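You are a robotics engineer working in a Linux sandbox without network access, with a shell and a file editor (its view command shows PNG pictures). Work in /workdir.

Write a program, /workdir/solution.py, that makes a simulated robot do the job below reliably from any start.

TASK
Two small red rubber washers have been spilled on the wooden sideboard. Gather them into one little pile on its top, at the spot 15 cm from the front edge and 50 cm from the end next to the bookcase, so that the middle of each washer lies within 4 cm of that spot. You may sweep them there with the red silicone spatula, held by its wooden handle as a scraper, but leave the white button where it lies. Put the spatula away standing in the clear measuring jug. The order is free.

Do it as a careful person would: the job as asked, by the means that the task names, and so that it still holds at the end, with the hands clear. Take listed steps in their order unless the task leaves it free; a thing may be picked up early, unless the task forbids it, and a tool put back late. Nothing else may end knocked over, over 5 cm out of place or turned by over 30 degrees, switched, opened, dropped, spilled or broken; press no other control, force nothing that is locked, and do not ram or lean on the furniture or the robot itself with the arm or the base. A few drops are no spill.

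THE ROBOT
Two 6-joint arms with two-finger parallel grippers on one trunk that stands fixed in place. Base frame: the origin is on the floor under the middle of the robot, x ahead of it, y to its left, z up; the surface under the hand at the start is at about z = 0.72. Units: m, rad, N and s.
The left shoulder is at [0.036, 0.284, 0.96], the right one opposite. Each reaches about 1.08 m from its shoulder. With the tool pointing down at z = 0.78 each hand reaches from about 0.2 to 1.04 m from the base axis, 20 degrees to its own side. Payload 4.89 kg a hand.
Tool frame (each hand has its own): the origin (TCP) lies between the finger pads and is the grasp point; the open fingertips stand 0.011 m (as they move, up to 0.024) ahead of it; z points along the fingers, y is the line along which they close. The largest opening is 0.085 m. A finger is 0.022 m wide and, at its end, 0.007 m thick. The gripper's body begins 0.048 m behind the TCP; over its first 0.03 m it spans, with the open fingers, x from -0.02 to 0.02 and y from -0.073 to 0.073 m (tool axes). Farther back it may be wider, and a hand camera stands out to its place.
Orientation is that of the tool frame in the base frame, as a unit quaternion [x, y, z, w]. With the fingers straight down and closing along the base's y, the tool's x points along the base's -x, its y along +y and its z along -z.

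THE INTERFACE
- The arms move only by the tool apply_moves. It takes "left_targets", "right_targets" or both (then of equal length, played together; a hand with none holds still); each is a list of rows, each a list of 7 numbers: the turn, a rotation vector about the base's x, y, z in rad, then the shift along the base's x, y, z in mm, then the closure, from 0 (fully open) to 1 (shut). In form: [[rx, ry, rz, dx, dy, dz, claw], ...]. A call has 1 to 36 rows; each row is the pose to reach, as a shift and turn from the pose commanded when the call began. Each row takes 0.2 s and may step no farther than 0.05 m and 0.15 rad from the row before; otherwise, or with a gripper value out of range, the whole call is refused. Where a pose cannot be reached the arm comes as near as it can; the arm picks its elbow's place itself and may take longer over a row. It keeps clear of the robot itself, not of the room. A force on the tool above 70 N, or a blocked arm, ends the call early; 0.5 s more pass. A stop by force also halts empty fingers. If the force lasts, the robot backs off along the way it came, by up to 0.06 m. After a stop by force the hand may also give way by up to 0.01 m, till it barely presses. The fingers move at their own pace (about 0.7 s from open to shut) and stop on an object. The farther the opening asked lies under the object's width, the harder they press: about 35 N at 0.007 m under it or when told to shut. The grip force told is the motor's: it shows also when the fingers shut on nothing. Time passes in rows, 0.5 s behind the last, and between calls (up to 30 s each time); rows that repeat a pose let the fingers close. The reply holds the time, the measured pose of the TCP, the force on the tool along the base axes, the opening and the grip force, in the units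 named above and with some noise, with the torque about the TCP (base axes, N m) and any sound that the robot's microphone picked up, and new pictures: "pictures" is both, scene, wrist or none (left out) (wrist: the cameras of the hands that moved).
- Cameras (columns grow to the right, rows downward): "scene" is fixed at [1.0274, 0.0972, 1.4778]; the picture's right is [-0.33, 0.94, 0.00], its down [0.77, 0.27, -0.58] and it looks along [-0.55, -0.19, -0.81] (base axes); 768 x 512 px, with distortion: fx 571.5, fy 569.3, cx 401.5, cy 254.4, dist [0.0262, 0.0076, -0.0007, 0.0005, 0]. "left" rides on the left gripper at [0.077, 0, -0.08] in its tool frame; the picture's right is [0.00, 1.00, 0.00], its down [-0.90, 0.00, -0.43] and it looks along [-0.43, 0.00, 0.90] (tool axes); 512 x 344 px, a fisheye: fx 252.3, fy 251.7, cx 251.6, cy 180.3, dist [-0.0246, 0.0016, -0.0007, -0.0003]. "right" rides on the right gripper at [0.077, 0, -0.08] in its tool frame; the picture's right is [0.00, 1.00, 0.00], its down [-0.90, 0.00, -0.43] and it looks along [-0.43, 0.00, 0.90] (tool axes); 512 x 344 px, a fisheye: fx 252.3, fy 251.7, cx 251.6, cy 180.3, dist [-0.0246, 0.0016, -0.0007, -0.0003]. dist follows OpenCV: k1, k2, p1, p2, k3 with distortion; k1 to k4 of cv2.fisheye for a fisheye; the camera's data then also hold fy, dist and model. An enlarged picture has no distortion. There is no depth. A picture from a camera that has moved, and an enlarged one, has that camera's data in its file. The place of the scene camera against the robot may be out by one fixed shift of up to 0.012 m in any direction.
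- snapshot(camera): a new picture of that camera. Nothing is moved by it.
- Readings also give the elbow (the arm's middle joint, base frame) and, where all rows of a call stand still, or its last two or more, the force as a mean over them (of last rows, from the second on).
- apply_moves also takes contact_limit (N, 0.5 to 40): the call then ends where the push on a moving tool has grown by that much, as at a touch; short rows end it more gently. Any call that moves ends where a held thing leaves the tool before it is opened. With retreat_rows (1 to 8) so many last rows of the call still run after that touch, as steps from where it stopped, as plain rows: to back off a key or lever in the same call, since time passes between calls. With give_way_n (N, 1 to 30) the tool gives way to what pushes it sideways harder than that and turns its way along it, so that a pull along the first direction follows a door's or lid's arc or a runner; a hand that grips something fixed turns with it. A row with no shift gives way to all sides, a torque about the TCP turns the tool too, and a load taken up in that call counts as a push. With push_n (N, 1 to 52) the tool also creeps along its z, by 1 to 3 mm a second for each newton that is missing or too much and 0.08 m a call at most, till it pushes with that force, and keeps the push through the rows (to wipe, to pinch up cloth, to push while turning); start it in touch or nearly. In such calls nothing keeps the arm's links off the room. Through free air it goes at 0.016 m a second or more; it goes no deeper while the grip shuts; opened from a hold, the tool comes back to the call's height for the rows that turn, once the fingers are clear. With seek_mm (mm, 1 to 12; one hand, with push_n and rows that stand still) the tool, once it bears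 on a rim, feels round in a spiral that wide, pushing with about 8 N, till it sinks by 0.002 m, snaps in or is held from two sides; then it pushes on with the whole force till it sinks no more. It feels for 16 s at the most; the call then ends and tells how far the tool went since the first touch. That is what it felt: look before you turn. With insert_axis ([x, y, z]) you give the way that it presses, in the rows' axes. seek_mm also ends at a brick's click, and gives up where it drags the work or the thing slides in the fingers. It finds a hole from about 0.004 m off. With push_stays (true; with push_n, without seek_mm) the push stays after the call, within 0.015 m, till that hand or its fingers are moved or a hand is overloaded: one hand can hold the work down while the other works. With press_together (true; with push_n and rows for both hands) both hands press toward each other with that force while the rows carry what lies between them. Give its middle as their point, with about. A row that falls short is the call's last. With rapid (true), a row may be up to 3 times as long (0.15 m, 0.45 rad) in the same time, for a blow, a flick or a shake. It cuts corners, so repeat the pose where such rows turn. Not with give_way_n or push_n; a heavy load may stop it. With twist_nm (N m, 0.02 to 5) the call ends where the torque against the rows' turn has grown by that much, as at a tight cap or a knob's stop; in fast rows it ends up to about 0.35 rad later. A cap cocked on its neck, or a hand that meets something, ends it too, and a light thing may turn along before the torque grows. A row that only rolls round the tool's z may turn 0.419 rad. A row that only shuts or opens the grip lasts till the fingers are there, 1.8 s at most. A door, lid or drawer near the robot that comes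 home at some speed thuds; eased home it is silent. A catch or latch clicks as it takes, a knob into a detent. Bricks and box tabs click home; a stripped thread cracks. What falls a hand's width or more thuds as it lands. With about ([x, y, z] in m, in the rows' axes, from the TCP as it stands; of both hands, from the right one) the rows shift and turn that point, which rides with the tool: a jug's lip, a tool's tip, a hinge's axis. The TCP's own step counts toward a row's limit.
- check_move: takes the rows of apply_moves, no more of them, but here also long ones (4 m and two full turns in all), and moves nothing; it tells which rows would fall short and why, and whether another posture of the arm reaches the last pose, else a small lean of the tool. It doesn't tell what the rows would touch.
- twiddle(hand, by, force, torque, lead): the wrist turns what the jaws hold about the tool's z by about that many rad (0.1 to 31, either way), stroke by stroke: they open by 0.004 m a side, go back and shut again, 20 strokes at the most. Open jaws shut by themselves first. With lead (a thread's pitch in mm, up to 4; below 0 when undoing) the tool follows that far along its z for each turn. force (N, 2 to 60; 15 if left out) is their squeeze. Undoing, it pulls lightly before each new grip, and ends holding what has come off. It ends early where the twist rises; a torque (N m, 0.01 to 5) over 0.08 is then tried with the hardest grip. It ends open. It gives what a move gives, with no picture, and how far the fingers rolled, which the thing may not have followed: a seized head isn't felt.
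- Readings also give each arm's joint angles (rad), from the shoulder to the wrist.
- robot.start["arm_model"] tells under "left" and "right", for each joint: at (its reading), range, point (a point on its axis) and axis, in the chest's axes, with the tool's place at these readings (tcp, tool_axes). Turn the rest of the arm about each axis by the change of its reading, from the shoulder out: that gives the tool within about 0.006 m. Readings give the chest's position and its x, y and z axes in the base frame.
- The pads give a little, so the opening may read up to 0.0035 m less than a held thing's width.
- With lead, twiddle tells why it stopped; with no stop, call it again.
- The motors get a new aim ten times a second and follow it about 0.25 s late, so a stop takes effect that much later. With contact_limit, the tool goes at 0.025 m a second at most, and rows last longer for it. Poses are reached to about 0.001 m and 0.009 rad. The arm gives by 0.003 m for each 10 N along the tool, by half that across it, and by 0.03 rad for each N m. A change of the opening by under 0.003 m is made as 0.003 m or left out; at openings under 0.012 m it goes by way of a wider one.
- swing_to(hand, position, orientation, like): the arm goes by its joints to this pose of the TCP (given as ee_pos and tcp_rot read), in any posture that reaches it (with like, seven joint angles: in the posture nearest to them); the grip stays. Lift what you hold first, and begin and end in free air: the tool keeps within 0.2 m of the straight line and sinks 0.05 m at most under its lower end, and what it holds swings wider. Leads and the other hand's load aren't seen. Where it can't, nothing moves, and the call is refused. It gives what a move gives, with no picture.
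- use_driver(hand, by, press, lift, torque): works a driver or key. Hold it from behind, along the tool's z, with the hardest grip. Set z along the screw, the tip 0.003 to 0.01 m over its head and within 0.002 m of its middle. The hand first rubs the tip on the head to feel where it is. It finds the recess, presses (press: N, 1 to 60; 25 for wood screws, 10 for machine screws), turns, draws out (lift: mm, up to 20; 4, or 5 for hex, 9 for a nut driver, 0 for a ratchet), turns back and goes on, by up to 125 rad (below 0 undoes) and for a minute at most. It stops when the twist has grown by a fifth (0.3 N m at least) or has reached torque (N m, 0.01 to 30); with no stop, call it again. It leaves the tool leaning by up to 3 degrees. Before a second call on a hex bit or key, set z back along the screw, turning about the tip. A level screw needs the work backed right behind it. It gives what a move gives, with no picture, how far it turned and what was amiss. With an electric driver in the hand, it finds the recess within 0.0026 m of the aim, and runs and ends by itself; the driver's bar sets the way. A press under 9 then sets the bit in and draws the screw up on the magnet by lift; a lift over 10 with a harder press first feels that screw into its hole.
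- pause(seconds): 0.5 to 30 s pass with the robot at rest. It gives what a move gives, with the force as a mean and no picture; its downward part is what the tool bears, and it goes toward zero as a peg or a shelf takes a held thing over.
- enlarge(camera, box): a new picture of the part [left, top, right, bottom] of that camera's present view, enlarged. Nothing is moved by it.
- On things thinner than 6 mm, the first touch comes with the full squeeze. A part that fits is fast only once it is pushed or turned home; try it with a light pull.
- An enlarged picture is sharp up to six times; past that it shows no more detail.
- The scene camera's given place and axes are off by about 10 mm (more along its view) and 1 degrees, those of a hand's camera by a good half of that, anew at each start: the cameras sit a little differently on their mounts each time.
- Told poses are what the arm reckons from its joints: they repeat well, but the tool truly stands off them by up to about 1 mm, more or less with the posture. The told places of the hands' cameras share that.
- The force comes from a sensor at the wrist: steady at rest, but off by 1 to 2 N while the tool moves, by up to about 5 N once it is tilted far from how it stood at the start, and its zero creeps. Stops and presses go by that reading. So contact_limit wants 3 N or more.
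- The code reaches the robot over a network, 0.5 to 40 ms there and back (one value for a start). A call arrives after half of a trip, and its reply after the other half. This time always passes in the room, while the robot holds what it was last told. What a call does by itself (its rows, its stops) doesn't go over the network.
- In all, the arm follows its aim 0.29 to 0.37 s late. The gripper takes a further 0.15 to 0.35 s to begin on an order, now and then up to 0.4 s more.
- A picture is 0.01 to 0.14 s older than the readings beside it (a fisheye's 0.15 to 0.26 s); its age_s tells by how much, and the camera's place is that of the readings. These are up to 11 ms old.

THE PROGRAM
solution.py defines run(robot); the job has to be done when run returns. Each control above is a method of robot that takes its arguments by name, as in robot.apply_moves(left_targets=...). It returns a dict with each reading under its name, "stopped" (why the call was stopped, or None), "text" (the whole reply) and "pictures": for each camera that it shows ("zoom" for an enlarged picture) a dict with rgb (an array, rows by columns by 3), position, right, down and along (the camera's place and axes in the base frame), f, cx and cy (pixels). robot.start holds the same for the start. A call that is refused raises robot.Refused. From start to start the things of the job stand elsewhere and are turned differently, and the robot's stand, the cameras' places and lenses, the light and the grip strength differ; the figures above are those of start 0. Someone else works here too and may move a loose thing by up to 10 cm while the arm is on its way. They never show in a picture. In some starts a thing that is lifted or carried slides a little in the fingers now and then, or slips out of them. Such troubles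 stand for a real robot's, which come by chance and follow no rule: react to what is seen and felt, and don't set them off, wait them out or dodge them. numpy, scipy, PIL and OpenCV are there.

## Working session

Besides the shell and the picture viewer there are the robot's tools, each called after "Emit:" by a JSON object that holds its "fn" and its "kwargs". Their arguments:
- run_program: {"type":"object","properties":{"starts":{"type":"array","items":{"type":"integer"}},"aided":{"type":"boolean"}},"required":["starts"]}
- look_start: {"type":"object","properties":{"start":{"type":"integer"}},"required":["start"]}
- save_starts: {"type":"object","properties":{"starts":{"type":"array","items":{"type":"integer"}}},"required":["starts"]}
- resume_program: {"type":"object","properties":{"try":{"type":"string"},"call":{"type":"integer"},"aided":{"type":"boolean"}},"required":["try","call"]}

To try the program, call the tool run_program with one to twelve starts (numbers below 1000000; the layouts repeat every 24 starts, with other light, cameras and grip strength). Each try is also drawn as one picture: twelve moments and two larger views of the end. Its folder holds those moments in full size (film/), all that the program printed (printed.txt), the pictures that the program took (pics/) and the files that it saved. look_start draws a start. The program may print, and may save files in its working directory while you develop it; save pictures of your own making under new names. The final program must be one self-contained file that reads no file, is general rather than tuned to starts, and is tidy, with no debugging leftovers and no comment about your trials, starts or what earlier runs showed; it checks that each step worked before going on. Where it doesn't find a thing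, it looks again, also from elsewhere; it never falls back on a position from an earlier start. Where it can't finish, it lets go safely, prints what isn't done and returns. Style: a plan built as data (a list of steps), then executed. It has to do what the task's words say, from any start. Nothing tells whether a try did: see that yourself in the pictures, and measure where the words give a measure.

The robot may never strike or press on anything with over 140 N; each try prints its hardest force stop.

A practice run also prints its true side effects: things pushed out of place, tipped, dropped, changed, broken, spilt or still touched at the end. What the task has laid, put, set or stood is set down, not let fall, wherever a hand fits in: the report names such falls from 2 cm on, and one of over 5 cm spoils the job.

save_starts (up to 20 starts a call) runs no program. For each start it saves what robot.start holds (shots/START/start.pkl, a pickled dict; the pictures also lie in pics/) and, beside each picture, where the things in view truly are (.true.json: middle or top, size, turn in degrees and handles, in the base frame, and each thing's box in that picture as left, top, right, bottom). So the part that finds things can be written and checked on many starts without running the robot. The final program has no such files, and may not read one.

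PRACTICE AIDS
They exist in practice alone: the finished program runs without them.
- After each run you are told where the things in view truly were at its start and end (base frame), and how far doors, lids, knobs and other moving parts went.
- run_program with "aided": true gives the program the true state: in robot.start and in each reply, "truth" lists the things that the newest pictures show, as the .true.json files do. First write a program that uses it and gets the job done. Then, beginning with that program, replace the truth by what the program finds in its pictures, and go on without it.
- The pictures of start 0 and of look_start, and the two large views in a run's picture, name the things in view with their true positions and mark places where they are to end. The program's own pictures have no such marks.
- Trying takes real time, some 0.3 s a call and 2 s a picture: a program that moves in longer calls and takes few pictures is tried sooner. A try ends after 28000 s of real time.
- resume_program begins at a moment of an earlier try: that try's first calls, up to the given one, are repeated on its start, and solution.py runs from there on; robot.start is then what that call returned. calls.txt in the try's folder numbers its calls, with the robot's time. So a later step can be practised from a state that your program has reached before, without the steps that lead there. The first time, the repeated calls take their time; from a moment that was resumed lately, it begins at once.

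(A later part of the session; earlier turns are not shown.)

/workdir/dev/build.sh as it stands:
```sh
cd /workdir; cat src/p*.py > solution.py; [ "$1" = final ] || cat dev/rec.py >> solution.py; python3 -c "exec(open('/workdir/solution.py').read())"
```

```bash
cd /workdir; cat src/p4_looking*; cat src/p5_spatula*
```

```text
# ---------------------------------------------------------------------------- looking

class Job:
    """The robot, its latest readings, and what it has seen."""

    def __init__(self, robot):
        self.robot, self.readings, self.room = robot, dict(robot.start), Room()
        self.left, self.right = self.hands = [Hand(name, self) for name in HANDS]
        self.errors = {camera: np.zeros(6) for camera in CAMERAS}
        self.first_views = [self.view(*shot) for shot in robot.start['pictures'].items()]
        self.rounds, self.stalls = Counter(), Counter()

    def call(self, control, **arguments):
        try:
            reply = getattr(self.robot, control)(**arguments)
        except self.robot.Refused as refusal:
            raise Setback(f'a call was refused: {refusal}') from refusal
        self.readings.update(reply)
        return reply

    def view(self, camera, picture=None):
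        picture = picture or self.call('snapshot', camera=camera)['pictures'][camera]
        body = np.vstack([hand.arm.balls(hand.pose, hand.reading('grip_width')) for hand in self.hands])
        return View(camera, picture, self.errors, body)

    def look(self, hand):
        """Take pictures with this hand's camera and the scene camera; gives the names of what is seen."""
        views = [self.view(hand.name), self.view('scene')]
        if hand.holds_as_scraper():
            holds = (find_hold(view, hand.pose, held_length(hand.hold)) for view in views)
            hand.hold = next((hold for hold in holds if hold is not None), hand.hold)
        return self.note(views)

    def look_at(self, hand, points, through=()):
        """Bring the hand's camera to another place, where it has these points in clear view, and look."""
        points = np.reshape(points, (-1, 3))
        bearings = np.radians(np.arange(0, 360, 30))
        turns = np.concatenate([turned(hand.pose, bearings), pose_of(UP, heading(bearings), -UP)])
        right, down, distance = grid((-0.4, 0, 0.4), (-0.55, -0.2, 0.1), (0.25, 0.32, 0.4, 0.5))
        sights = carry(hand.camera, distance[:, None] * unit(np.column_stack([right, down, 1 + 0 * down])))
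        nudges = np.column_stack(grid((-0.06, 0, 0.06), (-0.06, 0, 0.06), (0, 0.04, 0.08)))
        poses = shifted(turns[:, None], points.mean(0) - carry(turns, sights)).reshape(-1, 4, 4)
        poses = np.concatenate([shifted(hand.pose, nudges), poses])
        poses = poses[(hand.room_left(poses) > 0.012) & (effort(poses, hand.pose) > 0.03)]
        poses = poses[self._in_view(hand, poses, points, through)]
        sight = (poses @ hand.camera)[:, :3, 3] - points.mean(0)
        coarseness = np.sum(sight ** 2, -1) / sight[:, 2]
        hand.travel(poses[np.argsort(hand.arm.toil(hand.pose, poses) + coarseness + 0.6 * hand.exposure(poses))])
        return self.look(hand)

    def _in_view(self, hand, poses, points, through):
        """For each pose, whether the camera sees all the points from above, with nothing between."""
        cameras = poses @ hand.camera
        x, y, z = np.moveaxis(carry(np.linalg.inv(cameras), points), -1, 0)
        sights = points - cameras[:, None, :3, 3]
        good = (np.abs(x) < z) & (np.abs(y) < 0.66 * z) & (unit(sights)[..., 2] < -0.6)
        body = hand.balls(poses)[:, None]
        offsets = body[..., :3] - cameras[:, None, None, :3, 3]
        part = np.clip(np.sum(offsets * sights[:, :, None], -1) / np.sum(sights ** 2, -1)[..., None], 0, 1)
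        passing = np.linalg.norm(offsets - part[..., None] * sights[:, :, None], axis=-1)
        own = np.linalg.norm(offsets, axis=-1) < body[..., 3] + 0.02
        good &= np.all(own | (passing > 1.2 * body[..., 3] + 0.018 * part), -1)
        rays = points[:, None] - np.linspace(0.06, 0.9, 15)[:, None] * sights[:, :, None]
        for name, distance in self.room.distances(rays).items():
            if name in {'jug', 'metronome', 'bookcase', 'trunk'} - set(through):
                good &= distance.min(-1) > 0.008
        return good.all(-1)

    def note(self, views):
        """Bring the places of the things up to date; gives the names of what these views show."""
        room = self.room
        seen = self._note_washers(views) | self._note_jug(views)
        if all(hand.hold is None for hand in self.hands):
            seen |= self._note_spatula(views)
        room.metronome = self._place_of(views, metronome_solid(room.board), room.metronome)[0]
        whites = [(view, place) for view in views for place in find_discs(view, room.board, WHITE)]
        for (_, place), *others in cluster(whites, 0.012):
            if others and (room.button is None or gap(place, room.button) < MOVED_AT_MOST):
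                room.button = place
                break
        room.missing -= seen
        return seen

    def _note_washers(self, views):
        room = self.room
        reds = [(view, place) for view in views for place in find_discs(view, room.board, RED)]
        sightings = [group[0] for group in cluster(reds, 0.014)][:6]

        def misfit(name, sighting):
            if sighting is None:
                return MOVED_AT_MOST
            distance = gap(sighting[1], room.washers[name]) if name in room.washers else 0
            return min(distance, 0.9 * MOVED_AT_MOST) if name in room.missing else distance

        pair = min(itertools.permutations(sightings + [None, None], 2),
                   key=lambda pair: misfit(0, pair[0]) + misfit(1, pair[1]))
        seen = {name: sighting for name, sighting in enumerate(pair) if sighting is not None}
        for name, (view, place) in seen.items():
            if name in room.missing or view.grain(place) < 0.0022 or gap(place, room.washers[name]) > 0.008:
                room.washers[name] = place
        return set(seen)

    def _place_of(self, views, solid, last, anywhere=False):
        """Where a solid thing stands now, and whether the views show it."""
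        place, match = (None, 0) if last is None else fit_solid(views, solid, last)
        if match < 0.55:
            other, other_match = find_solid(views, self.room.board, solid, None if anywhere else last)
            if other_match > match + 0.08:
                place, match = other, other_match
        return (place, True) if match > 0.42 else (last, False)

    def _note_jug(self, views):
        room, last = self.room, self.room.jug
        room.jug, seen = self._place_of(views, jug_solid(), last, 'jug' in room.missing)
        if seen and (room.jug_handle is None or gap(room.jug, last) > 0.015):
            room.jug_handle = find_jug_handle(views, room.jug)
        return {'jug'} if seen else set()

    def _note_spatula(self, views):
        room = self.room
        if room.jug is not None:
            reds = np.array([red_in_jug(view, room.board, room.jug) for view in views])
            if np.sum(reds > 0.15) >= (1 if room.stowed else 2) and not np.any(reds < 0.15):
                room.stowed = True
                return {'spatula'}
        poses = (find_spatula(some, room.board, room.spatula) for some in (views, views[:1]))
        pose = next((pose for pose in poses if pose is not None), None)
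        if pose is None:
            return set()
        room.spatula, room.stowed = pose, False
        return {'spatula'}

    def expect(self, name, seen, what):
        """Have a thing searched for unless it was seen."""
        if name not in seen:
            self.room.missing.add(name)
            raise Setback(f'{what} is not where it was')


# Places for the left hand over the top, as u, v and the angle by which its camera looks toward the end.
OUTLOOKS = ((0.85, 0.08, 0.0), (0.70, 0.10, 1.2), (0.48, 0.00, 0.0), (0.42, 0.08, -1.2), (0.28, 0.00, 0.4))


def go_to_outlook(job, number):
    """Bring the left hand to an outlook; each time round, they lie a little elsewhere."""
    board, hand = job.room.board, job.left
    lap, index = divmod(number, len(OUTLOOKS))
    u, v, angle = np.add(OUTLOOKS[index], np.sin(2.0 * lap) * np.array([0.06, 0.04, 0.5]))
    pose = pose_of(board.at(u, v, 0.33), -heading(azimuth(board.backward) - angle), -UP)
    inward, up = grid(np.arange(0, 0.3, 0.02), (0, 0.04, 0.08, 0.12))
    shifts = inward[:, None] * unit(level(hand.arm.base - pose[:3, 3])) + up[:, None] * UP
    poses = shifted(pose, shifts[np.argsort(inward + up)])
    hand.travel(poses[hand.room_left(poses) > 0.025])


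def survey(job):
    """Raise both hands, look over the top from several sides, and measure it."""
    room = job.room
    for hand in (job.right, job.left):
        if not hand.is_parked():
            hand.move([shifted(hand.pose, max(TOP_Z + 0.38 - hand.pose[2, 3], 0) * UP), hand.arm.parked()])
    views = [job.view(camera) for camera in CAMERAS]
    room.board = rough_sideboard(job.first_views + views)
    room.board = find_end(job.first_views + views, room.board)
    for index in range(len(OUTLOOKS)):
        go_to_outlook(job, (job.rounds[survey] - 1) * len(OUTLOOKS) + index)
        views.append(job.view('left'))
    calibrate(views, room.board, job.errors)
    room.board = fit_edges(views, find_end(views, room.board))
    job.note(views)
    room.surveyed = True


def search(job):
    """Look for what is missing from another side, with the hands free."""
    if holder(job):
        put_down(job)
    go_to_outlook(job, job.rounds[search] + 1)
    job.look(job.left)


# ---------------------------------------------------------------------------- handling the spatula

# To sweep, the left hand pinches the handle near its end, nearly in line with it. The fingers get
# round the handle like that where it stands out over the front edge.
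SCRAPER_ANGLE, SCRAPER_LENGTHS, OVERHANG = np.radians(27), (0.222, 0.229, 0.236), 0.042
HOVER = 0.035

Grip = namedtuple('Grip', 'hand hold twist cost', defaults=(np.eye(4), 0))
Grip.__doc__ = """A way to take the spatula. Where the fingers come down askew, they turn it by twist."""


def scraper_grips(job):
    return [Grip(job.left, hold_of(SCRAPER_ANGLE, length)) for length in SCRAPER_LENGTHS]


def carrying_grips(job):
    """Ways to pinch the handle where it lies on the top, with the fingertips just clear of that."""
    angles = np.radians([30, 45, 60, 75, 90, 105, 120, 135, -60, -75, -90, -105, -120, -135, -150])
    grips = []
    for hand, angle, length in itertools.product(job.hands, angles, (0.122, 0.145, 0.17, 0.2, 0.23)):
        hold = hold_of(angle, length)
        face = np.sign(angle) * hold[:3, 0]
        upright, leaning = abs(np.sin(angle)), abs(np.cos(angle))
        reach = (fingertip(2 * HANDLE_HALF_WIDTH) - PAD_MIDDLE[2]) * upright + 0.011 * leaning
        rise = reach + 0.001 - SPATULA_THICKNESS / 2
        cost = 3 * length + 0.5 * leaning ** 2 + (0.3 if hand is job.right else 0)
        grips.append(Grip(hand, pose_of(hold[:3, 3] - rise * face, face, hold[:3, 2]), cost=cost))
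    return grips


def grip_room(grip, spatulas):
    """The room left for taking or laying the spatula at these poses with this grip."""
    tools = np.reshape(spatulas, (-1, 4, 4)) @ np.linalg.inv(grip.hold)
    left = grip.hand.room_left(tools, ('spatula',), opening=HANDLE_OPENING, hold=None)
    return np.where(grip.hand.arm.reaches(shifted(tools, HOVER * UP)), left, -np.inf)


def lies_clear(room, spatulas):
    """For each of these poses, whether the spatula lies clear of everything else there."""
    return room.clearances(placed(spatulas, spatula_balls()), ('spatula', 'sideboard')).min(-1) > 0.012


def fitted(room, grip):
    """The grip with the least twist at which it can take the spatula where that lies, or None."""
    angles = np.radians([0, 11, -11, 22, -22])
    axes = np.column_stack([0 * angles, np.sin(angles), np.cos(angles)])
    twists = pose_of((grip.hold[:3, 3] @ grip.hold[:3, 2]) * (axes - [0, 0, 1]), [1, 0, 0], axes)
    spatulas = room.spatula @ twists
    fits = (grip_room(grip, spatulas) > 0.002) & (lies_clear(room, spatulas) | (angles == 0))
    best = np.argmax(fits)
    return grip._replace(twist=twists[best], cost=grip.cost + 3 * abs(angles[best])) if fits[best] else None


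def places_at_edge(job):
    """Poses with the handle out over the front edge, where the left hand can take it for sweeping."""
    board, grip = job.room.board, scraper_grips(job)[0]
    u, slant = grid(np.arange(0.2, 1.0, 0.025), np.radians(np.arange(-45, 46, 9)))
    angle = azimuth(board.backward) + slant
    places = lying(board.at(u, -OVERHANG) + (SCRAPER_LENGTHS[0] - BLADE_MIDDLE) * heading(angle), angle)
    places = places[lies_clear(job.room, places)]
    left = np.min([grip_room(grip, turned(places, slack)) for slack in (-0.04, 0, 0.04)], 0)
    roll = job.left.arm.roll(places @ np.linalg.inv(grip.hold))
    return places[(left > 0.004) & (np.abs(roll) < Arm.ROLL - 0.1)]


def places_on_top(room):
    """Poses with all of the spatula on the top."""
    u, v, angle = grid(np.arange(0.3, 0.95, 0.06), (0.05, 0.11, 0.17, 0.23), np.radians(np.arange(0, 360, 20)))
    places = lying(room.board.at(u, v), angle)
    ends = carry(places, np.array([[0, 0, 0], [0, 0, -SPATULA_LENGTH]]))
    return places[(room.board.inset(ends).min(-1) > 0.02) & lies_clear(room, places)]


def plan_carry(job):
    """A grip and a place to carry the spatula to: the front edge, or a stop on the way there."""
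    room, grips, edge = job.room, carrying_grips(job), places_at_edge(job)
    now = [grip for grip in (fitted(room, grip) for grip in grips) if grip is not None]

    def costs(some_grips, places):
        return np.array([np.where(grip_room(grip, places) > 0, grip.cost, np.inf)
                         for grip in some_grips]).reshape(len(some_grips), len(places))

    def best_carry(places, onward):
        """Tries the likeliest pairs of grip and place, and prefers one with a low way between."""
        bounds = costs(now, places) + onward + effort(places, room.spatula)
        order, best, plan = bounds.copy(), np.inf, None
        for _ in range(min(np.isfinite(bounds).sum(), 14)):
            row, column = np.unravel_index(np.argmin(order), order.shape)
            grip, place = now[row], places[column]
            ends = shifted(np.stack([room.spatula @ grip.twist, place]) @ np.linalg.inv(grip.hold), HOVER * UP)
            if bounds[row, column] < best:
                way = grip.hand.route(*ends, ('spatula',), hold=grip.hold, opening=2 * HANDLE_HALF_WIDTH)
                cost = np.inf if way is None else bounds[row, column] + 3 * (way[:, 2, 3].max() - ends[1, 2, 3])
                best, plan = min((best, plan), (cost, (grip, place)), key=lambda item: item[0])
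            order[row] += 0.1
            order[:, column] += 0.02
            order[row, column] = np.inf
        return plan

    slant = np.arccos(np.clip(edge[:, :3, 2] @ room.board.backward, -1, 1))
    plan = best_carry(edge, 0.4 * slant)
    if plan is None:
        stops = places_on_top(room)
        stops = stops[effort(stops, room.spatula) > 0.08]
        onward = [grip for grip, row in zip(grips, costs(grips, edge)) if np.isfinite(row).any()]
        plan = best_carry(stops, costs(onward, stops).min(0, initial=np.inf))
    if plan is None:
        raise Setback('no way was found to bring the spatula to the front edge')
    return plan


def pick_up(job, grip):
    """Take the spatula with this grip; tells False where a look from close by shows it elsewhere."""
    room, hand, expected = job.room, grip.hand, job.room.spatula
    to_tool = grip.twist @ np.linalg.inv(grip.hold)
    hand.open_to(HANDLE_OPENING + 0.025 * abs(grip.twist[1, 2]))
    heights = shifted(expected @ to_tool, np.array([0.1, 0.07, HOVER])[:, None] * UP)
    hand.travel(heights[hand.room_left(heights) > 0])
    job.expect('spatula', job.look(hand), 'the spatula')
    if effort(room.spatula, expected) > 0.02 or grip_room(grip, room.spatula @ grip.twist)[0] < -0.004:
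        return False
    tool = room.spatula @ to_tool
    hand.move(shifted(tool, 0.03 * UP))
    if hand.move(tool, 0.004, limit=5) and effort(hand.pose, tool) > 0.003:
        raise Setback('the fingers met something on the way to the spatula')
    hand.open_to(0)
    if not hand.pinches():
        raise Setback('the fingers missed the spatula')
    hand.hold, room.spatula = grip.hold, None
    hand.move(shifted(hand.pose, HOVER * UP), 0.015)
    return True


def lay_down(job, hand, places):
    """Lay the spatula at the first of these places that the hand gets to, and look at it."""
    hand.travel(shifted(np.reshape(places, (-1, 4, 4)) @ np.linalg.inv(hand.hold), HOVER * UP))
    above = hand.pose
    hand.move(shifted(above, np.array([0.01 - HOVER, -HOVER])[:, None] * UP), (0.005, 0.0025), limit=6)
    spatula, hand.hold = hand.pose @ hand.hold, None
    job.room.spatula = lying(spatula[:3, 3] - BLADE_MIDDLE * spatula[:3, 2], azimuth(spatula[:3, 2]))
    hand.open_to(HANDLE_OPENING)
    hand.move(shifted(above, 0.01 * UP), 0.015)
    ends = carry(job.room.spatula, np.array([[0, 0, 0], [0, 0, -0.15]]))
    job.expect('spatula', job.look_at(hand, ends), 'the spatula')


def holder(job):
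    return next((hand for hand in job.hands if hand.hold is not None), None)


def put_down(job):
    """Lay the spatula at the front edge or, failing that, handle last wherever the top is bare."""
    hand, choices = holder(job), []
    for places, slope in ((places_at_edge(job), 0), (places_on_top(job.room), 0.07)):
        places = pose_of(places[:, :3, 3], UP, places[:, :3, 2] - slope * UP)
        places = places[grip_room(Grip(hand, hand.hold), places) > 0]
        choices.extend(places[np.argsort(hand.arm.toil(hand.pose, places @ np.linalg.inv(hand.hold)))[:4]])
    lay_down(job, hand, choices)


def take_spatula(job):
    """Take the spatula for sweeping or, where it doesn't lie right for that, lay it better."""
    if holder(job):
        put_down(job)
        return
    for grip in scraper_grips(job):
        if grip_room(grip, job.room.spatula)[0] > 0.002:
            pick_up(job, grip)
            return
    grip, place = plan_carry(job)
    if pick_up(job, grip):
        lay_down(job, grip.hand, place)
```

```bash
cd /workdir; cat src/p1_geometry*; cat dev/mock.py
```

```text
"""Sweep two washers into a pile on the sideboard and stand the spatula in the measuring jug.

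The hand cameras survey the top and are calibrated on what lies there. The spatula is laid with
its handle over the front edge, taken by the left hand, and used in short guarded pushes with a
look after each. Then it is leaned into the jug. Units are m, rad and N. Places on the sideboard
are (u, v, h): from the end by the bookcase, from the front edge, and above the top.
"""
import contextlib
import functools
import itertools
from collections import Counter, namedtuple

import cv2
import numpy as np
from scipy import ndimage
from scipy.optimize import least_squares
from scipy.sparse.csgraph import dijkstra
from scipy.spatial.distance import cdist
from scipy.spatial.transform import Rotation

UP = np.array([0.0, 0.0, 1.0])
HANDS = ('left', 'right')
CAMERAS = ('scene', *HANDS)

# The task and the room.
TOP_Z = 0.72
SPOT = (0.50, 0.15)
SPOT_RADIUS = 0.04
BOOKCASE_SIDE, BOOKCASE_FRONT = -0.07, 0.14
MOVED_AT_MOST = 0.15

# Shapes of the things. The spatula's frame has its origin at the middle of the blade's tip,
# x out of the blade's face and z from the handle toward the tip.
WASHER_RADIUS, WASHER_HEIGHT = 0.012, 0.004
SPATULA_LENGTH, SPATULA_THICKNESS = 0.266, 0.013
BLADE_LENGTH, BLADE_MIDDLE, BLADE_HALF_WIDTH, HANDLE_HALF_WIDTH = 0.104, 0.049, 0.027, 0.0085
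JUG_HEIGHT, JUG_RIM_RADIUS, JUG_FOOT_RADIUS, JUG_FLOOR, JUG_WATER = 0.145, 0.0585, 0.045, 0.004, 0.054
METRONOME_HEIGHT, METRONOME_HALF_FOOT, METRONOME_HALF_TOP = 0.21, 0.0565, 0.018

# The middle of the finger pads in the tool frame, with the fingers nearly shut.
PAD_MIDDLE = np.array([0.0, 0.0, 0.005])
FULL_OPENING, HANDLE_OPENING = 0.085, 0.046


class Setback(Exception):
    """A step did not work; the plan is taken up again from what is seen."""


# ---------------------------------------------------------------------------- geometry

def unit(vector):
    vector = np.asarray(vector, float)
    return vector / np.linalg.norm(vector, axis=-1, keepdims=True)


def heading(angle):
    """The level unit vector(s) at this angle from the base's x."""
    angle = np.asarray(angle, float)
    return np.stack([np.cos(angle), np.sin(angle), np.zeros_like(angle)], -1)


def azimuth(vector):
    return np.arctan2(vector[..., 1], vector[..., 0])


def level(vector):
    return np.asarray(vector, float) * [1, 1, 0]


def gap(a, b):
    """Distance between places as seen from above."""
    return np.linalg.norm(level(np.subtract(a, b)), axis=-1)


def pose_of(origin, x, z):
    """4x4 pose(s) with this origin and z, whose x is as near to the given one as it can be."""
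    origin, x, z = np.broadcast_arrays(origin, x, unit(z))
    y = unit(np.cross(z, x))
    pose = np.zeros(z.shape[:-1] + (4, 4))
    pose[..., :3, :] = np.stack([np.cross(y, z), y, z, origin], -1)
    pose[..., 3, 3] = 1
    return pose


def shifted(pose, shift):
    return pose_of(pose[..., :3, 3] + shift, pose[..., :3, 0], pose[..., :3, 2])


def carry(pose, points):
    """Points given in the pose's frame, in the frame that the pose is given in."""
    return points @ np.swapaxes(pose[..., :3, :3], -1, -2) + pose[..., None, :3, 3]


def turned(pose, angle):
    """The pose(s) turned about the vertical through their origin."""
    turn = pose_of(np.zeros(3), heading(angle), UP)[..., :3, :3] @ pose[..., :3, :3]
    return pose_of(pose[..., :3, 3], turn[..., 0], turn[..., 2])


def turn_between(a, b):
    trace = np.sum(a[..., :3, :3] * b[..., :3, :3], axis=(-1, -2))
    return np.arccos(np.clip((trace - 1) / 2, -1, 1))


def effort(a, b):
    """How far apart two poses are, with a radian counted as 0.12 m."""
    return np.linalg.norm(a[..., :3, 3] - b[..., :3, 3], axis=-1) + 0.12 * turn_between(a, b)


def grid(*axes):
    """All combinations of the axes' values, one flat array for each axis."""
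    return [values.ravel() for values in np.meshgrid(*axes, indexing='ij')]


def box_distance(points, low, high):
    """Distance from an axis-parallel box; below zero inside it."""
    out = np.maximum(np.subtract(low, points), np.subtract(points, high))
    return np.linalg.norm(np.maximum(out, 0), axis=-1) + np.minimum(out.max(-1), 0)


def column_distance(points, foot, radii, heights):
    """Distance from an upright round body with these radii at these two heights above its foot."""
    height = points[..., 2] - foot[2]
    aside = gap(points, foot) - np.interp(height, heights, radii)
    beyond = np.maximum(heights[0] - height, height - heights[1])
    return np.hypot(np.maximum(aside, 0), np.maximum(beyond, 0)) + np.minimum(np.maximum(aside, beyond), 0)


def cheapest_path(costs, is_free, likeness, patience=150):
    """The nodes after the first on a cheap way to the last one that has only free legs, or None.

    Legs are checked only when they are needed, and a blocked one makes those like it dearer.
    """
    is_free, costs = functools.cache(is_free), costs.copy()
    for _ in range(patience):
        totals, before = dijkstra(costs, indices=0, return_predecessors=True)
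        if np.isinf(totals[-1]):
            break
        path = [len(costs) - 1]
        while path[0] != 0:
            path.insert(0, before[path[0]])
        blocked = next((leg for leg in zip(path, path[1:]) if not is_free(*leg)), None)
        if blocked is None:
            return path[1:]
        costs += 0.2 * np.outer(*likeness[list(blocked)])
        costs[blocked] = np.inf
    return None


class Sideboard:
    """The top's frame: its front corner by the bookcase, and its depth."""

    def __init__(self, corner, backward, depth):
        self.corner, self.depth = np.asarray(corner, float), depth
        self.axes = np.array([np.cross(UP, backward), backward, UP])
        self.along, self.backward = self.axes[:2]

    def at(self, u, v, h=0.0):
        return self.corner + np.stack(np.broadcast_arrays(u, v, h), -1) @ self.axes

    def local(self, points):
        return (np.asarray(points) - self.corner) @ self.axes.T

    def inset(self, points):
        """How far inside the top's edges the points lie."""
        u, v, _ = np.moveaxis(self.local(points), -1, 0)
        return np.minimum(u, np.minimum(v, self.depth - v))


# ---------------------------------------------------------------------------- the robot's body

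def fingertip(opening):
    """How far ahead of the TCP the fingertips stand at this opening."""
    return 0.0245 - 0.0135 * min(abs(opening) / FULL_OPENING, 1) ** 2.7


def gripper_balls(opening):
    """Balls (x, y, z, radius) in the tool frame that fill the gripper, its camera and the wrist."""
    half = opening / 2
    finger = [(half + 0.004, fingertip(opening) - 0.012, 0.012), (half + 0.005, -0.006, 0.012),
              (half + 0.014, -0.026, 0.017), (0.6 * half + 0.034, -0.046, 0.018),
              (0.25 * half + 0.040, -0.068, 0.020)]
    balls = [(0, side * y, z, radius) for y, z, radius in finger for side in (-1, 1)]
    balls += [(0, 0, -0.075, 0.032), (0, 0, -0.110, 0.040), (0, 0, -0.155, 0.042),
              (0, 0, -0.200, 0.044), (0, 0, -0.245, 0.050), (0, 0, -0.270, 0.046),
              (0.052, 0, -0.110, 0.016), (0.084, 0, -0.094, 0.026)]
    return np.array(balls)


def spatula_balls():
    """Balls (x, y, z, radius) in the spatula's frame that fill it."""
    blade = [(0, y, -s, 0.007) for s in (0.009, 0.032, 0.055, 0.078) for y in (-0.021, 0, 0.021)]
    handle = [(0, 0, -s, 0.009) for s in np.linspace(0.1, SPATULA_LENGTH - 0.009, 9)]
    return np.array(blade + handle)


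def placed(pose, balls):
    """Balls given in the pose's frame, in the frame that the pose is given in."""
    centres = carry(pose, balls[:, :3])
    return np.concatenate([centres, np.broadcast_to(balls[:, 3:], centres.shape[:-1] + (1,))], -1)


class Arm:
    """One arm's geometry, in the posture with the elbow up and the wrist behind the tool."""

    UPPER, FORE, OFFSET, WRIST, HAND = 0.425, 0.392, 0.134, 0.100, 0.242
    REACH, ROLL = (0.16, 0.808), 2.99
    BEAM = ((-0.10, -0.56, 0.745), (0.165, 0.56, 0.80))

    def __init__(self, name, start):
        self.base = np.add(start['chest position'], start['arm_model'][name]['point'][0])
        self.offset = -self.OFFSET if name == 'left' else self.OFFSET

    def _axes(self, position, z):
        """The wrist's crossing point, the shoulder's axis and the middle wrist joint's axis."""
        cross = position - self.HAND * z
        radius = np.maximum(gap(cross, self.base), self.OFFSET)
        outward = heading(azimuth(cross - self.base) - np.arcsin(self.offset / radius))
        shoulder_axis = np.cross(UP, outward)
        return cross, shoulder_axis, unit(np.cross(z, shoulder_axis))

    def roll(self, pose):
        """The last joint's angle: zero with the camera toward the wrist."""
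        z, x = pose[..., :3, 2], -pose[..., :3, 0]
        axis = self._axes(pose[..., :3, 3], z)[2]
        return np.arctan2(np.sum(np.cross(axis, x) * z, -1), np.sum(axis * x, -1))

    def _chain(self, pose):
        cross, shoulder_axis, axis = self._axes(pose[..., :3, 3], pose[..., :3, 2])
        middle = cross - self.WRIST * axis
        return middle, middle - self.offset * shoulder_axis, shoulder_axis

    def reaches(self, pose):
        _, wrist, shoulder_axis = self._chain(pose)
        span = np.linalg.norm(wrist - self.base, axis=-1)
        ahead = np.sum(np.cross(wrist - self.base, shoulder_axis) * UP, -1)
        sideways = np.abs(np.sum(pose[..., :3, 2] * shoulder_axis, -1))
        return ((span > self.REACH[0]) & (span < self.REACH[1]) & (ahead > 0.1)
                & (np.abs(self.roll(pose)) < self.ROLL) & (sideways < 0.9))

    def balls(self, pose, opening):
        """Balls that fill the gripper and, after those, the arm from the wrist to the shoulder."""
        middle, wrist, shoulder_axis = self._chain(pose)
        span = np.linalg.norm(wrist - self.base, axis=-1, keepdims=True)
        toward = (wrist - self.base) / span
        along = np.minimum((self.UPPER ** 2 - self.FORE ** 2 + span ** 2) / (2 * span), self.UPPER)
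        rise = np.sqrt(np.maximum(self.UPPER ** 2 - along ** 2, 0))
        elbow = self.base + along * toward + rise * np.cross(toward, shoulder_axis)
        aside = self.offset * shoulder_axis
        links = [(middle, 0.062), ((middle + wrist) / 2, 0.045), (wrist, 0.060)]
        links += [(wrist + part * (elbow - wrist), 0.05) for part in np.linspace(0.17, 0.83, 5)]
        links += [(elbow, 0.075)]
        links += [(elbow + aside + part * (self.base - elbow), 0.07) for part in np.linspace(0, 1, 6)]
        arm = np.stack([np.concatenate([centre, np.full_like(span, radius)], -1)
                        for centre, radius in links], -2)
        return np.concatenate([placed(pose, gripper_balls(opening)), arm], -2)

    def toil(self, start, end):
        """The length of the way between poses, with its turning counted by the time that it takes."""
        turning = np.maximum(turn_between(start, end), np.abs(self.roll(end) - self.roll(start)) - 0.5)
        return np.linalg.norm(end[..., :3, 3] - start[..., :3, 3], axis=-1) + 0.3 * turning

    def between(self, start, end, parts, pivot):
        """Poses on a way that keeps the last joint in range. The pivot, a pose in the tool frame, goes straight."""
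        def blend(first, last):
            return first + np.multiply.outer(parts, last - first)

        ends = np.stack([start, end])
        x, _, z, position = np.moveaxis(blend(*(ends @ pivot))[:, :3], -1, 0)
        if self.toil(start, end) > np.linalg.norm(end[:3, 3] - start[:3, 3]) + 0.1:
            roll = np.unwrap([self.roll(ends), self.roll(ends @ pivot)], axis=0)[1]
            roll, axis = blend(*roll)[:, None], self._axes(position, unit(z))[2]
            x = -axis * np.cos(roll) - np.cross(unit(z), axis) * np.sin(roll)
        return pose_of(position, x, z) @ np.linalg.inv(pivot)

    def way(self, start, end, pivot, shift, turn):
        """That way after its start, in equal steps of at most this shift and turn."""
        poses = self.between(start, end, np.linspace(0, 1, 13), pivot)
        shifts = np.linalg.norm(np.diff(poses[:, :3, 3], axis=0), axis=1)
        count = np.ceil(max(12 * shifts.max() / shift, 12 * turn_between(poses[1:], poses[:-1]).max() / turn, 1))
        return self.between(start, end, np.arange(1, count + 1) / count, pivot)

    def parked(self):
        """High up in front of the shoulder, where the camera overlooks the room."""
        return pose_of(self.base + [0.35, self.offset, 0.42], [-1, 0, 0], -UP)


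"""Kinematic stand-in for the robot, with perception replaced by the truth: tests the planners."""
exec(open('/workdir/dev/lib.py').read())
import traceback
JUGS={16:((0.831,-0.041),-28),17:((1.007,0.058),-152),18:((1.06,0.243),144),23:((0.936,0.154),34)}
class Fake:
    class Refused(Exception): pass
    def __init__(s,n,seed=None):
        s.start=pickle.load(open(f'/workdir/shots/{n}/start.pkl','rb')); s.d={k:v for k,v in s.start.items() if k!='pictures'}
        tr=truth(n); g=lambda k:[t for t in tr if t['name']==k]; s.board=b=true_board(n); f=lambda p,h=0:np.array([p[0],p[1],.72+h])
        s.washers={i:f(t['centre'],.002) for i,t in enumerate(g('tap washer'))}; s.button=f(g('coat button')[0]['centre'],.002); s.metronome=f(g('metronome')[0]['centre'])
        j=(g('water jug')[0]['top'],g('water jug')[0]['yaw']) if g('water jug') else JUGS[n]; s.jug,s.jug_handle=f(j[0]),np.radians(j[1])
        t=g('silicone spatula')[0]; a=np.radians(t['yaw']); s.spatula=lying(f(t['centre'])+(.133-BLADE_MIDDLE)*heading(a),a)
        s.pose={h:tp(s.d,h) for h in HANDS}; s.held=None; s.stowed=False; s.clock=s.hold_time=s.risk=0; s.t0=time.process_time(); s.calls=0; s.looks=0; s.events=[]; s.by=Counter(); s.rng=np.random.default_rng(seed or 0)
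        if seed:
            what=s.rng.choice(['spatula','jug','w0','w1'])
            for _ in range(200):
                sh=s.rng.uniform(.04,.1)*heading(s.rng.uniform(0,7)); R=Room(); R.board=b; R.surveyed=True
                for k in('button','metronome','jug','jug_handle','spatula'): setattr(R,k,getattr(s,k))
                R.washers=dict(s.washers)
                if what=='spatula': new=turned(shifted(s.spatula,sh),s.rng.uniform(-.4,.4)); B=placed(new,spatula_balls()); ig='spatula'
                elif what=='jug': new=s.jug+sh; B=np.array([[*(new+.02*UP),.05],[*(new+.08*UP+.06*heading(s.jug_handle)),.05]]); ig='jug'
                else: ig=int(what[1]); new=s.washers[ig]+sh; B=np.array([[*new,.012]])
                if R.clearances(B,(ig,'sideboard')).min()>.005 and (b.inset(B[:,:3])-B[:,3]).min()>.01 and (what!='jug' or gap(new,b.at(*SPOT))>.11):
                    if ig in(0,1): s.washers[ig]=new
                    else: setattr(s,what,new)
                    s.events.append(f'moved {what} {(b.axes@sh)[:2].round(2)}'); break
    def apply_moves(s,contact_limit=None,**k):
        (key,rows),=k.items(); h=key[:-8]; A=s.pose[h]; stopped=None; prev=np.zeros(6); s.calls+=1; s.tick(.5+time.process_time()-s.t0); assert len(rows)<=36
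        for r in np.array(rows):
            if np.linalg.norm(r[3:6]-prev[3:])>50 or (Rotation.from_rotvec(r[:3])*Rotation.from_rotvec(prev[:3]).inv()).magnitude()>.15: raise s.Refused('step')
            prev=r[:6]; T=np.eye(4); T[:3,:3]=Rotation.from_rotvec(r[:3]).as_matrix()@A[:3,:3]; T[:3,3]=A[:3,3]+r[3:6]/1000; s.tick(.2)
            if s.held and s.held[0]==h:
                S=T@s.held[1]; old=s.spatula
                if abs(S[2,2])>.8 and s.board.inset(S[:3,3])>0:
                    floor=.72+(JUG_FLOOR if gap(S[:3,3],s.jug)<.04 else 0)
                    if S[2,3]<floor-1e-5: assert contact_limit,'rammed'; T[2,3]+=floor-S[2,3]; S=T@s.held[1]; stopped='touch'
                    if S[2,3]<.723 and gap(S[:3,3],old[:3,3])>1e-4:
                        e=unit(level(S[:3,3]-old[:3,3]))
                        for i in (0,1):
                            w=s.washers[i]; a=(w-S[:3,3])@e
                            if 0<a<.014 and abs(np.cross(e,w-S[:3,3])[2])<.028: s.washers[i]=w+(.014-a)*(e+np.cross(UP,e)*s.rng.normal(0,.2))+e*(s.rng.random()<.03)*.018
                            o=s.washers[1-i]-s.washers[i]
                            if np.linalg.norm(o)<.024: s.washers[1-i]=s.washers[i]+.024*unit(o)
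                s.spatula=S
            s.pose[h]=T
            if stopped: break
        c=rows[-1][6]; w=.085*(1-c)
        if c==1:
            if not s.held:
                H=np.linalg.inv(s.pose[h])@s.spatula; tw=np.arcsin(H[1,2])
                if abs(tw)>.05: p=carry(s.pose[h],PAD_MIDDLE[None])[0]; L=gap(p,s.spatula[:3,3]); ax=unit(level(s.spatula[:3,2]-H[1,2]*s.pose[h][:3,1])); s.spatula=lying(p+(L-BLADE_MIDDLE)*ax,azimuth(ax)); s.events.append('tw%.0f'%np.degrees(tw))
                H=np.linalg.inv(s.pose[h])@s.spatula; s.held=(h,H); s.events.append(f'{h[0]}:a{np.degrees(np.arctan2(H[0,2],H[2,2])):.0f},L{np.linalg.norm(H[:3,3]-PAD_MIDDLE):.3f}')
            w=.017 if np.linalg.norm(s.held[1][:3,3])>.1 else .054
        elif s.held and s.held[0]==h:
            s.held=None; s.stowed=abs(s.spatula[2,2])>.8
            s.events.append('jug' if s.stowed else 'laid %s %.0f'%(s.board.local(s.spatula[:3,3])[:2].round(2),np.degrees(np.arctan2(s.spatula[:3,2]@s.board.along,s.spatula[:3,2]@s.board.backward))))
        s.d.update({h+'_ee_pos':s.pose[h][:3,3].copy(),h+'_tcp_rot':Rotation.from_matrix(s.pose[h][:3,:3]).as_quat(),h+'_grip_width':w,'stopped':stopped})
        s.t0=time.process_time(); return dict(s.d)
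    def tick(s,dt):
        s.clock+=dt
        if s.held:
            R=Room(); R.board=s.board; R.metronome=s.metronome; R.jug=s.jug; s.hold_time+=dt
            if gap(s.spatula[:3,3],s.jug)>.04: e=dt*R.exposure(s.spatula); s.risk+=e; s.by[next((f.name for f in traceback.extract_stack()[::-1] if f.name in('stand_in_jug','look_at','travel','sweep','pick_up','lay_down')),'?')[:4]+('J' if any(f.name=='stand_in_jug' for f in traceback.extract_stack()) else '')]+=e
def _note(job,views):
    s,r=job.robot,job.room; s.looks+=1; s.tick(1.5)
    for k in('button','metronome','jug','jug_handle'): setattr(r,k,getattr(s,k))
    r.washers={i:w+level(s.rng.normal(0,.001,3)) for i,w in s.washers.items()}; r.stowed=s.stowed; r.missing=set()
    if not s.held: r.spatula=s.spatula if s.stowed else turned(shifted(s.spatula,level(s.rng.normal(0,.001,3))),s.rng.normal(0,.005))
    return {0,1,'jug','spatula'}
Job.view=lambda job,*a:job
Job.note=_note
find_hold=lambda job,tool,L:job.robot.held[1]
rough_sideboard=lambda v:v[0].robot.board
find_end=fit_edges=lambda v,b:b
calibrate=lambda *a:None
_sb=set_blade_down
def set_blade_down(hand,blade):
    f=sys._getframe(1); st=f.f_locals['stroke'].style
    hand.job.robot.events.append('%d%s%s'%(round(np.degrees(st.tilt)),'fb'[int(st.face<0)],'*'*int(st.behind<.025))); return _sb(hand,blade)
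if __name__=='__main__':
    import io
    for a in sys.argv[1:]:
        n,seed=(list(map(int,a.split(':')))+[None])[:2]; F=Fake(n,seed); t=time.time(); out=io.StringIO()
        try:
            with contextlib.redirect_stdout(out): run(F)
        except Exception: print([(f.name,f.lineno) for f in traceback.extract_tb(sys.exc_info()[2])],repr(sys.exc_info()[1]))
        msgs=Counter(l for l in out.getvalue().splitlines() if not l.startswith('Done'))
        print(a,'%.0fs hold %.0f risk %.0f'%(F.clock,F.hold_time,F.risk),' '.join('%s%.1f'%x for x in F.by.items() if x[1]>.5),'cpu %.0f|'%(time.time()-t),' '.join(F.events),'|',[round(1000*gap(w,F.board.at(*SPOT))) for w in F.washers.values()],dict(msgs) or '',flush=True)
```

```bash
cd /workdir; sh dev/build.sh; cat dev/lib.py | head -20; export OMP_NUM_THREADS=1; (python3 dev/mock.py $(seq 0 11) > /tmp/m0a.txt &  python3 dev/mock.py $(seq 12 23) > /tmp/m0b.txt; wait); cat /tmp/m0a.txt /tmp/m0b.txt | cut -c1-220
```

```text
import pickle,json,time,glob,sys
DEBUG=0
for _f in sorted(glob.glob('/workdir/src/p*.py')): exec(compile(open(_f).read(),_f,'exec'))
def tp(d,h):
    T=np.eye(4); T[:3,:3]=Rotation.from_quat(d[h+'_tcp_rot']).as_matrix(); T[:3,3]=d[h+'_ee_pos']; return T
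def truth(s):
    T={}
    for c in ['scene','left','right']:
        for t in json.load(open(f'/workdir/shots/{s%24}/pics/000_{c}.true.json'))['things']: T[(t['name'],tuple(t.get('centre',t.get('top'))))]=t
    return list(T.values())
def true_board(s):
    m=[t for t in truth(s) if t['name']=='metronome'][0]; a=np.radians(m['yaw']); U=-heading(a); V=np.array([U[1],-U[0],0])
    return Sideboard(np.array(m['centre'][:2]+[0.72])-0.18*U-0.219*V,V,0.445)
def load_log(run):
    log=pickle.load(open(f'/workdir/runs/{run}/log.pkl','rb'))
    for _,_,r in log:
        for p in r['pictures'].values(): p['rgb']=cv2.imdecode(p['rgb'],cv2.IMREAD_COLOR)
    return log
def views_of(log,errors):
    out=[]; d={}
0 171s hold 82 risk 26 trav5.7 swee18.6 travJ1.1 cpu 14| r:a90,L0.122 laid [0.27 0.16] -27 l:a27,L0.222 11b 11f jug | [14, 11] 
1 172s hold 91 risk 5 trav2.8 swee2.2 cpu 5| r:a-90,L0.145 laid [0.49 0.18] -9 l:a27,L0.222 11f 11f jug | [15, 10] 
2 184s hold 107 risk 8 trav7.1 cpu 2| r:a90,L0.122 laid [0.42 0.18] -9 l:a27,L0.222 11f 11f jug | [18, 10] 
3 213s hold 149 risk 65 trav9.9 swee52.8 travJ2.2 cpu 5| l:a90,L0.123 laid [0.57 0.18] -0 l:a27,L0.222 11f 4f 11f 11f jug | [13, 11] 
4 177s hold 99 risk 14 trav4.8 swee8.6 cpu 2| r:a90,L0.122 laid [0.57 0.18] -0 l:a27,L0.222 11f 11f jug | [9, 19] 
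5 198s hold 133 risk 57 trav5.5 swee48.7 travJ2.1 cpu 3| l:a90,L0.123 laid [0.67 0.18] -0 l:a27,L0.222 11f 11f 4f jug | [10, 15] 
6 142s hold 75 risk 18 trav2.2 swee14.2 travJ1.9 cpu 4| l:a135,L0.146 laid [0.56 0.14] 36 l:a27,L0.223 11f 11f jug | [3, 21] 
7 167s hold 85 risk 38 trav5.7 swee30.2 travJ2.1 cpu 4| r:a90,L0.123 laid [0.55 0.18] -0 l:a27,L0.222 11b 11f jug | [21, 13] 
8 167s hold 93 risk 18 trav4.3 swee10.0 travJ3.2 cpu 3| l:a-120,L0.123 laid [0.77 0.14] -36 l:a27,L0.222 11f 11f jug | [19, 9] 
9 170s hold 91 risk 22 trav5.0 swee14.9 travJ2.1 cpu 3| r:a90,L0.123 laid [0.72 0.18] -0 l:a27,L0.222 11f 11f jug | [15, 14] 
10 158s hold 79 risk 22 trav6.2 swee12.0 travJ3.3 cpu 2| tw-22 r:a135,L0.122 laid [0.63 0.18] 0 l:a27,L0.222 11f 11f jug | [14, 12] 
11 161s hold 82 risk 6 trav4.1 swee0.9 cpu 2| r:a-60,L0.147 laid [0.75 0.18] -0 l:a27,L0.222 11f 11f jug | [14, 14] 
12 154s hold 89 risk 9 trav4.1 swee4.6 cpu 2| l:a90,L0.122 laid [0.58 0.18] -0 l:a27,L0.222 11f 11f jug | [15, 12] 
13 212s hold 144 risk 53 trav9.2 swee40.7 travJ3.5 cpu 5| l:a90,L0.123 laid [0.58 0.18] -0 l:a27,L0.222 11f 11f 11f 11f jug | [13, 14] 
14 185s hold 117 risk 15 trav4.5 swee8.1 travJ2.6 cpu 5| l:a120,L0.123 laid [0.57 0.18] -0 l:a27,L0.222 11f 11f 11f jug | [18, 7] 
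15 189s hold 120 risk 41 trav7.0 swee33.1 cpu 3| l:a90,L0.123 laid [0.63 0.18] -0 l:a27,L0.222 11f 11f 11f jug | [17, 21] 
16 149s hold 84 risk 22 trav6.0 swee15.3 travJ0.5 cpu 2| l:a105,L0.200 laid [0.6  0.18] -0 l:a27,L0.222 11f 11f jug | [13, 14] 
17 155s hold 91 risk 25 trav6.7 swee16.1 travJ1.7 cpu 2| l:a90,L0.123 laid [0.65 0.18] -0 l:a27,L0.222 11f 11f jug | [16, 15] 
18 175s hold 96 risk 23 trav3.3 swee16.1 travJ3.1 cpu 2| r:a105,L0.122 laid [0.58 0.18] -0 l:a27,L0.222 11f 11f jug | [15, 10] 
19 164s hold 97 risk 22 trav3.9 swee14.2 travJ3.7 cpu 2| l:a75,L0.123 laid [0.8  0.18] -0 l:a27,L0.222 11f 11f jug | [10, 14] 
20 172s hold 94 risk 23 trav6.8 swee14.9 travJ1.5 cpu 2| r:a90,L0.122 laid [0.42 0.18] -9 l:a27,L0.222 11f 11f jug | [4, 20] 
21 173s hold 107 risk 19 trav3.1 swee14.5 travJ1.5 cpu 2| l:a90,L0.122 laid [0.66 0.17] -18 l:a27,L0.223 11f 11f 11f jug | [16, 10] 
22 234s hold 155 risk 48 trav6.2 swee38.6 travJ2.8 cpu 5| r:a90,L0.123 laid [0.67 0.18] -0 l:a27,L0.222 11f 0f* 11f 11f jug | [10, 15] 
23 180s hold 118 risk 47 trav5.6 swee36.9 travJ4.4 cpu 3| l:a90,L0.123 laid [0.45 0.18] -0 l:a27,L0.222 11b 11f 4f jug | [16, 19] 
```

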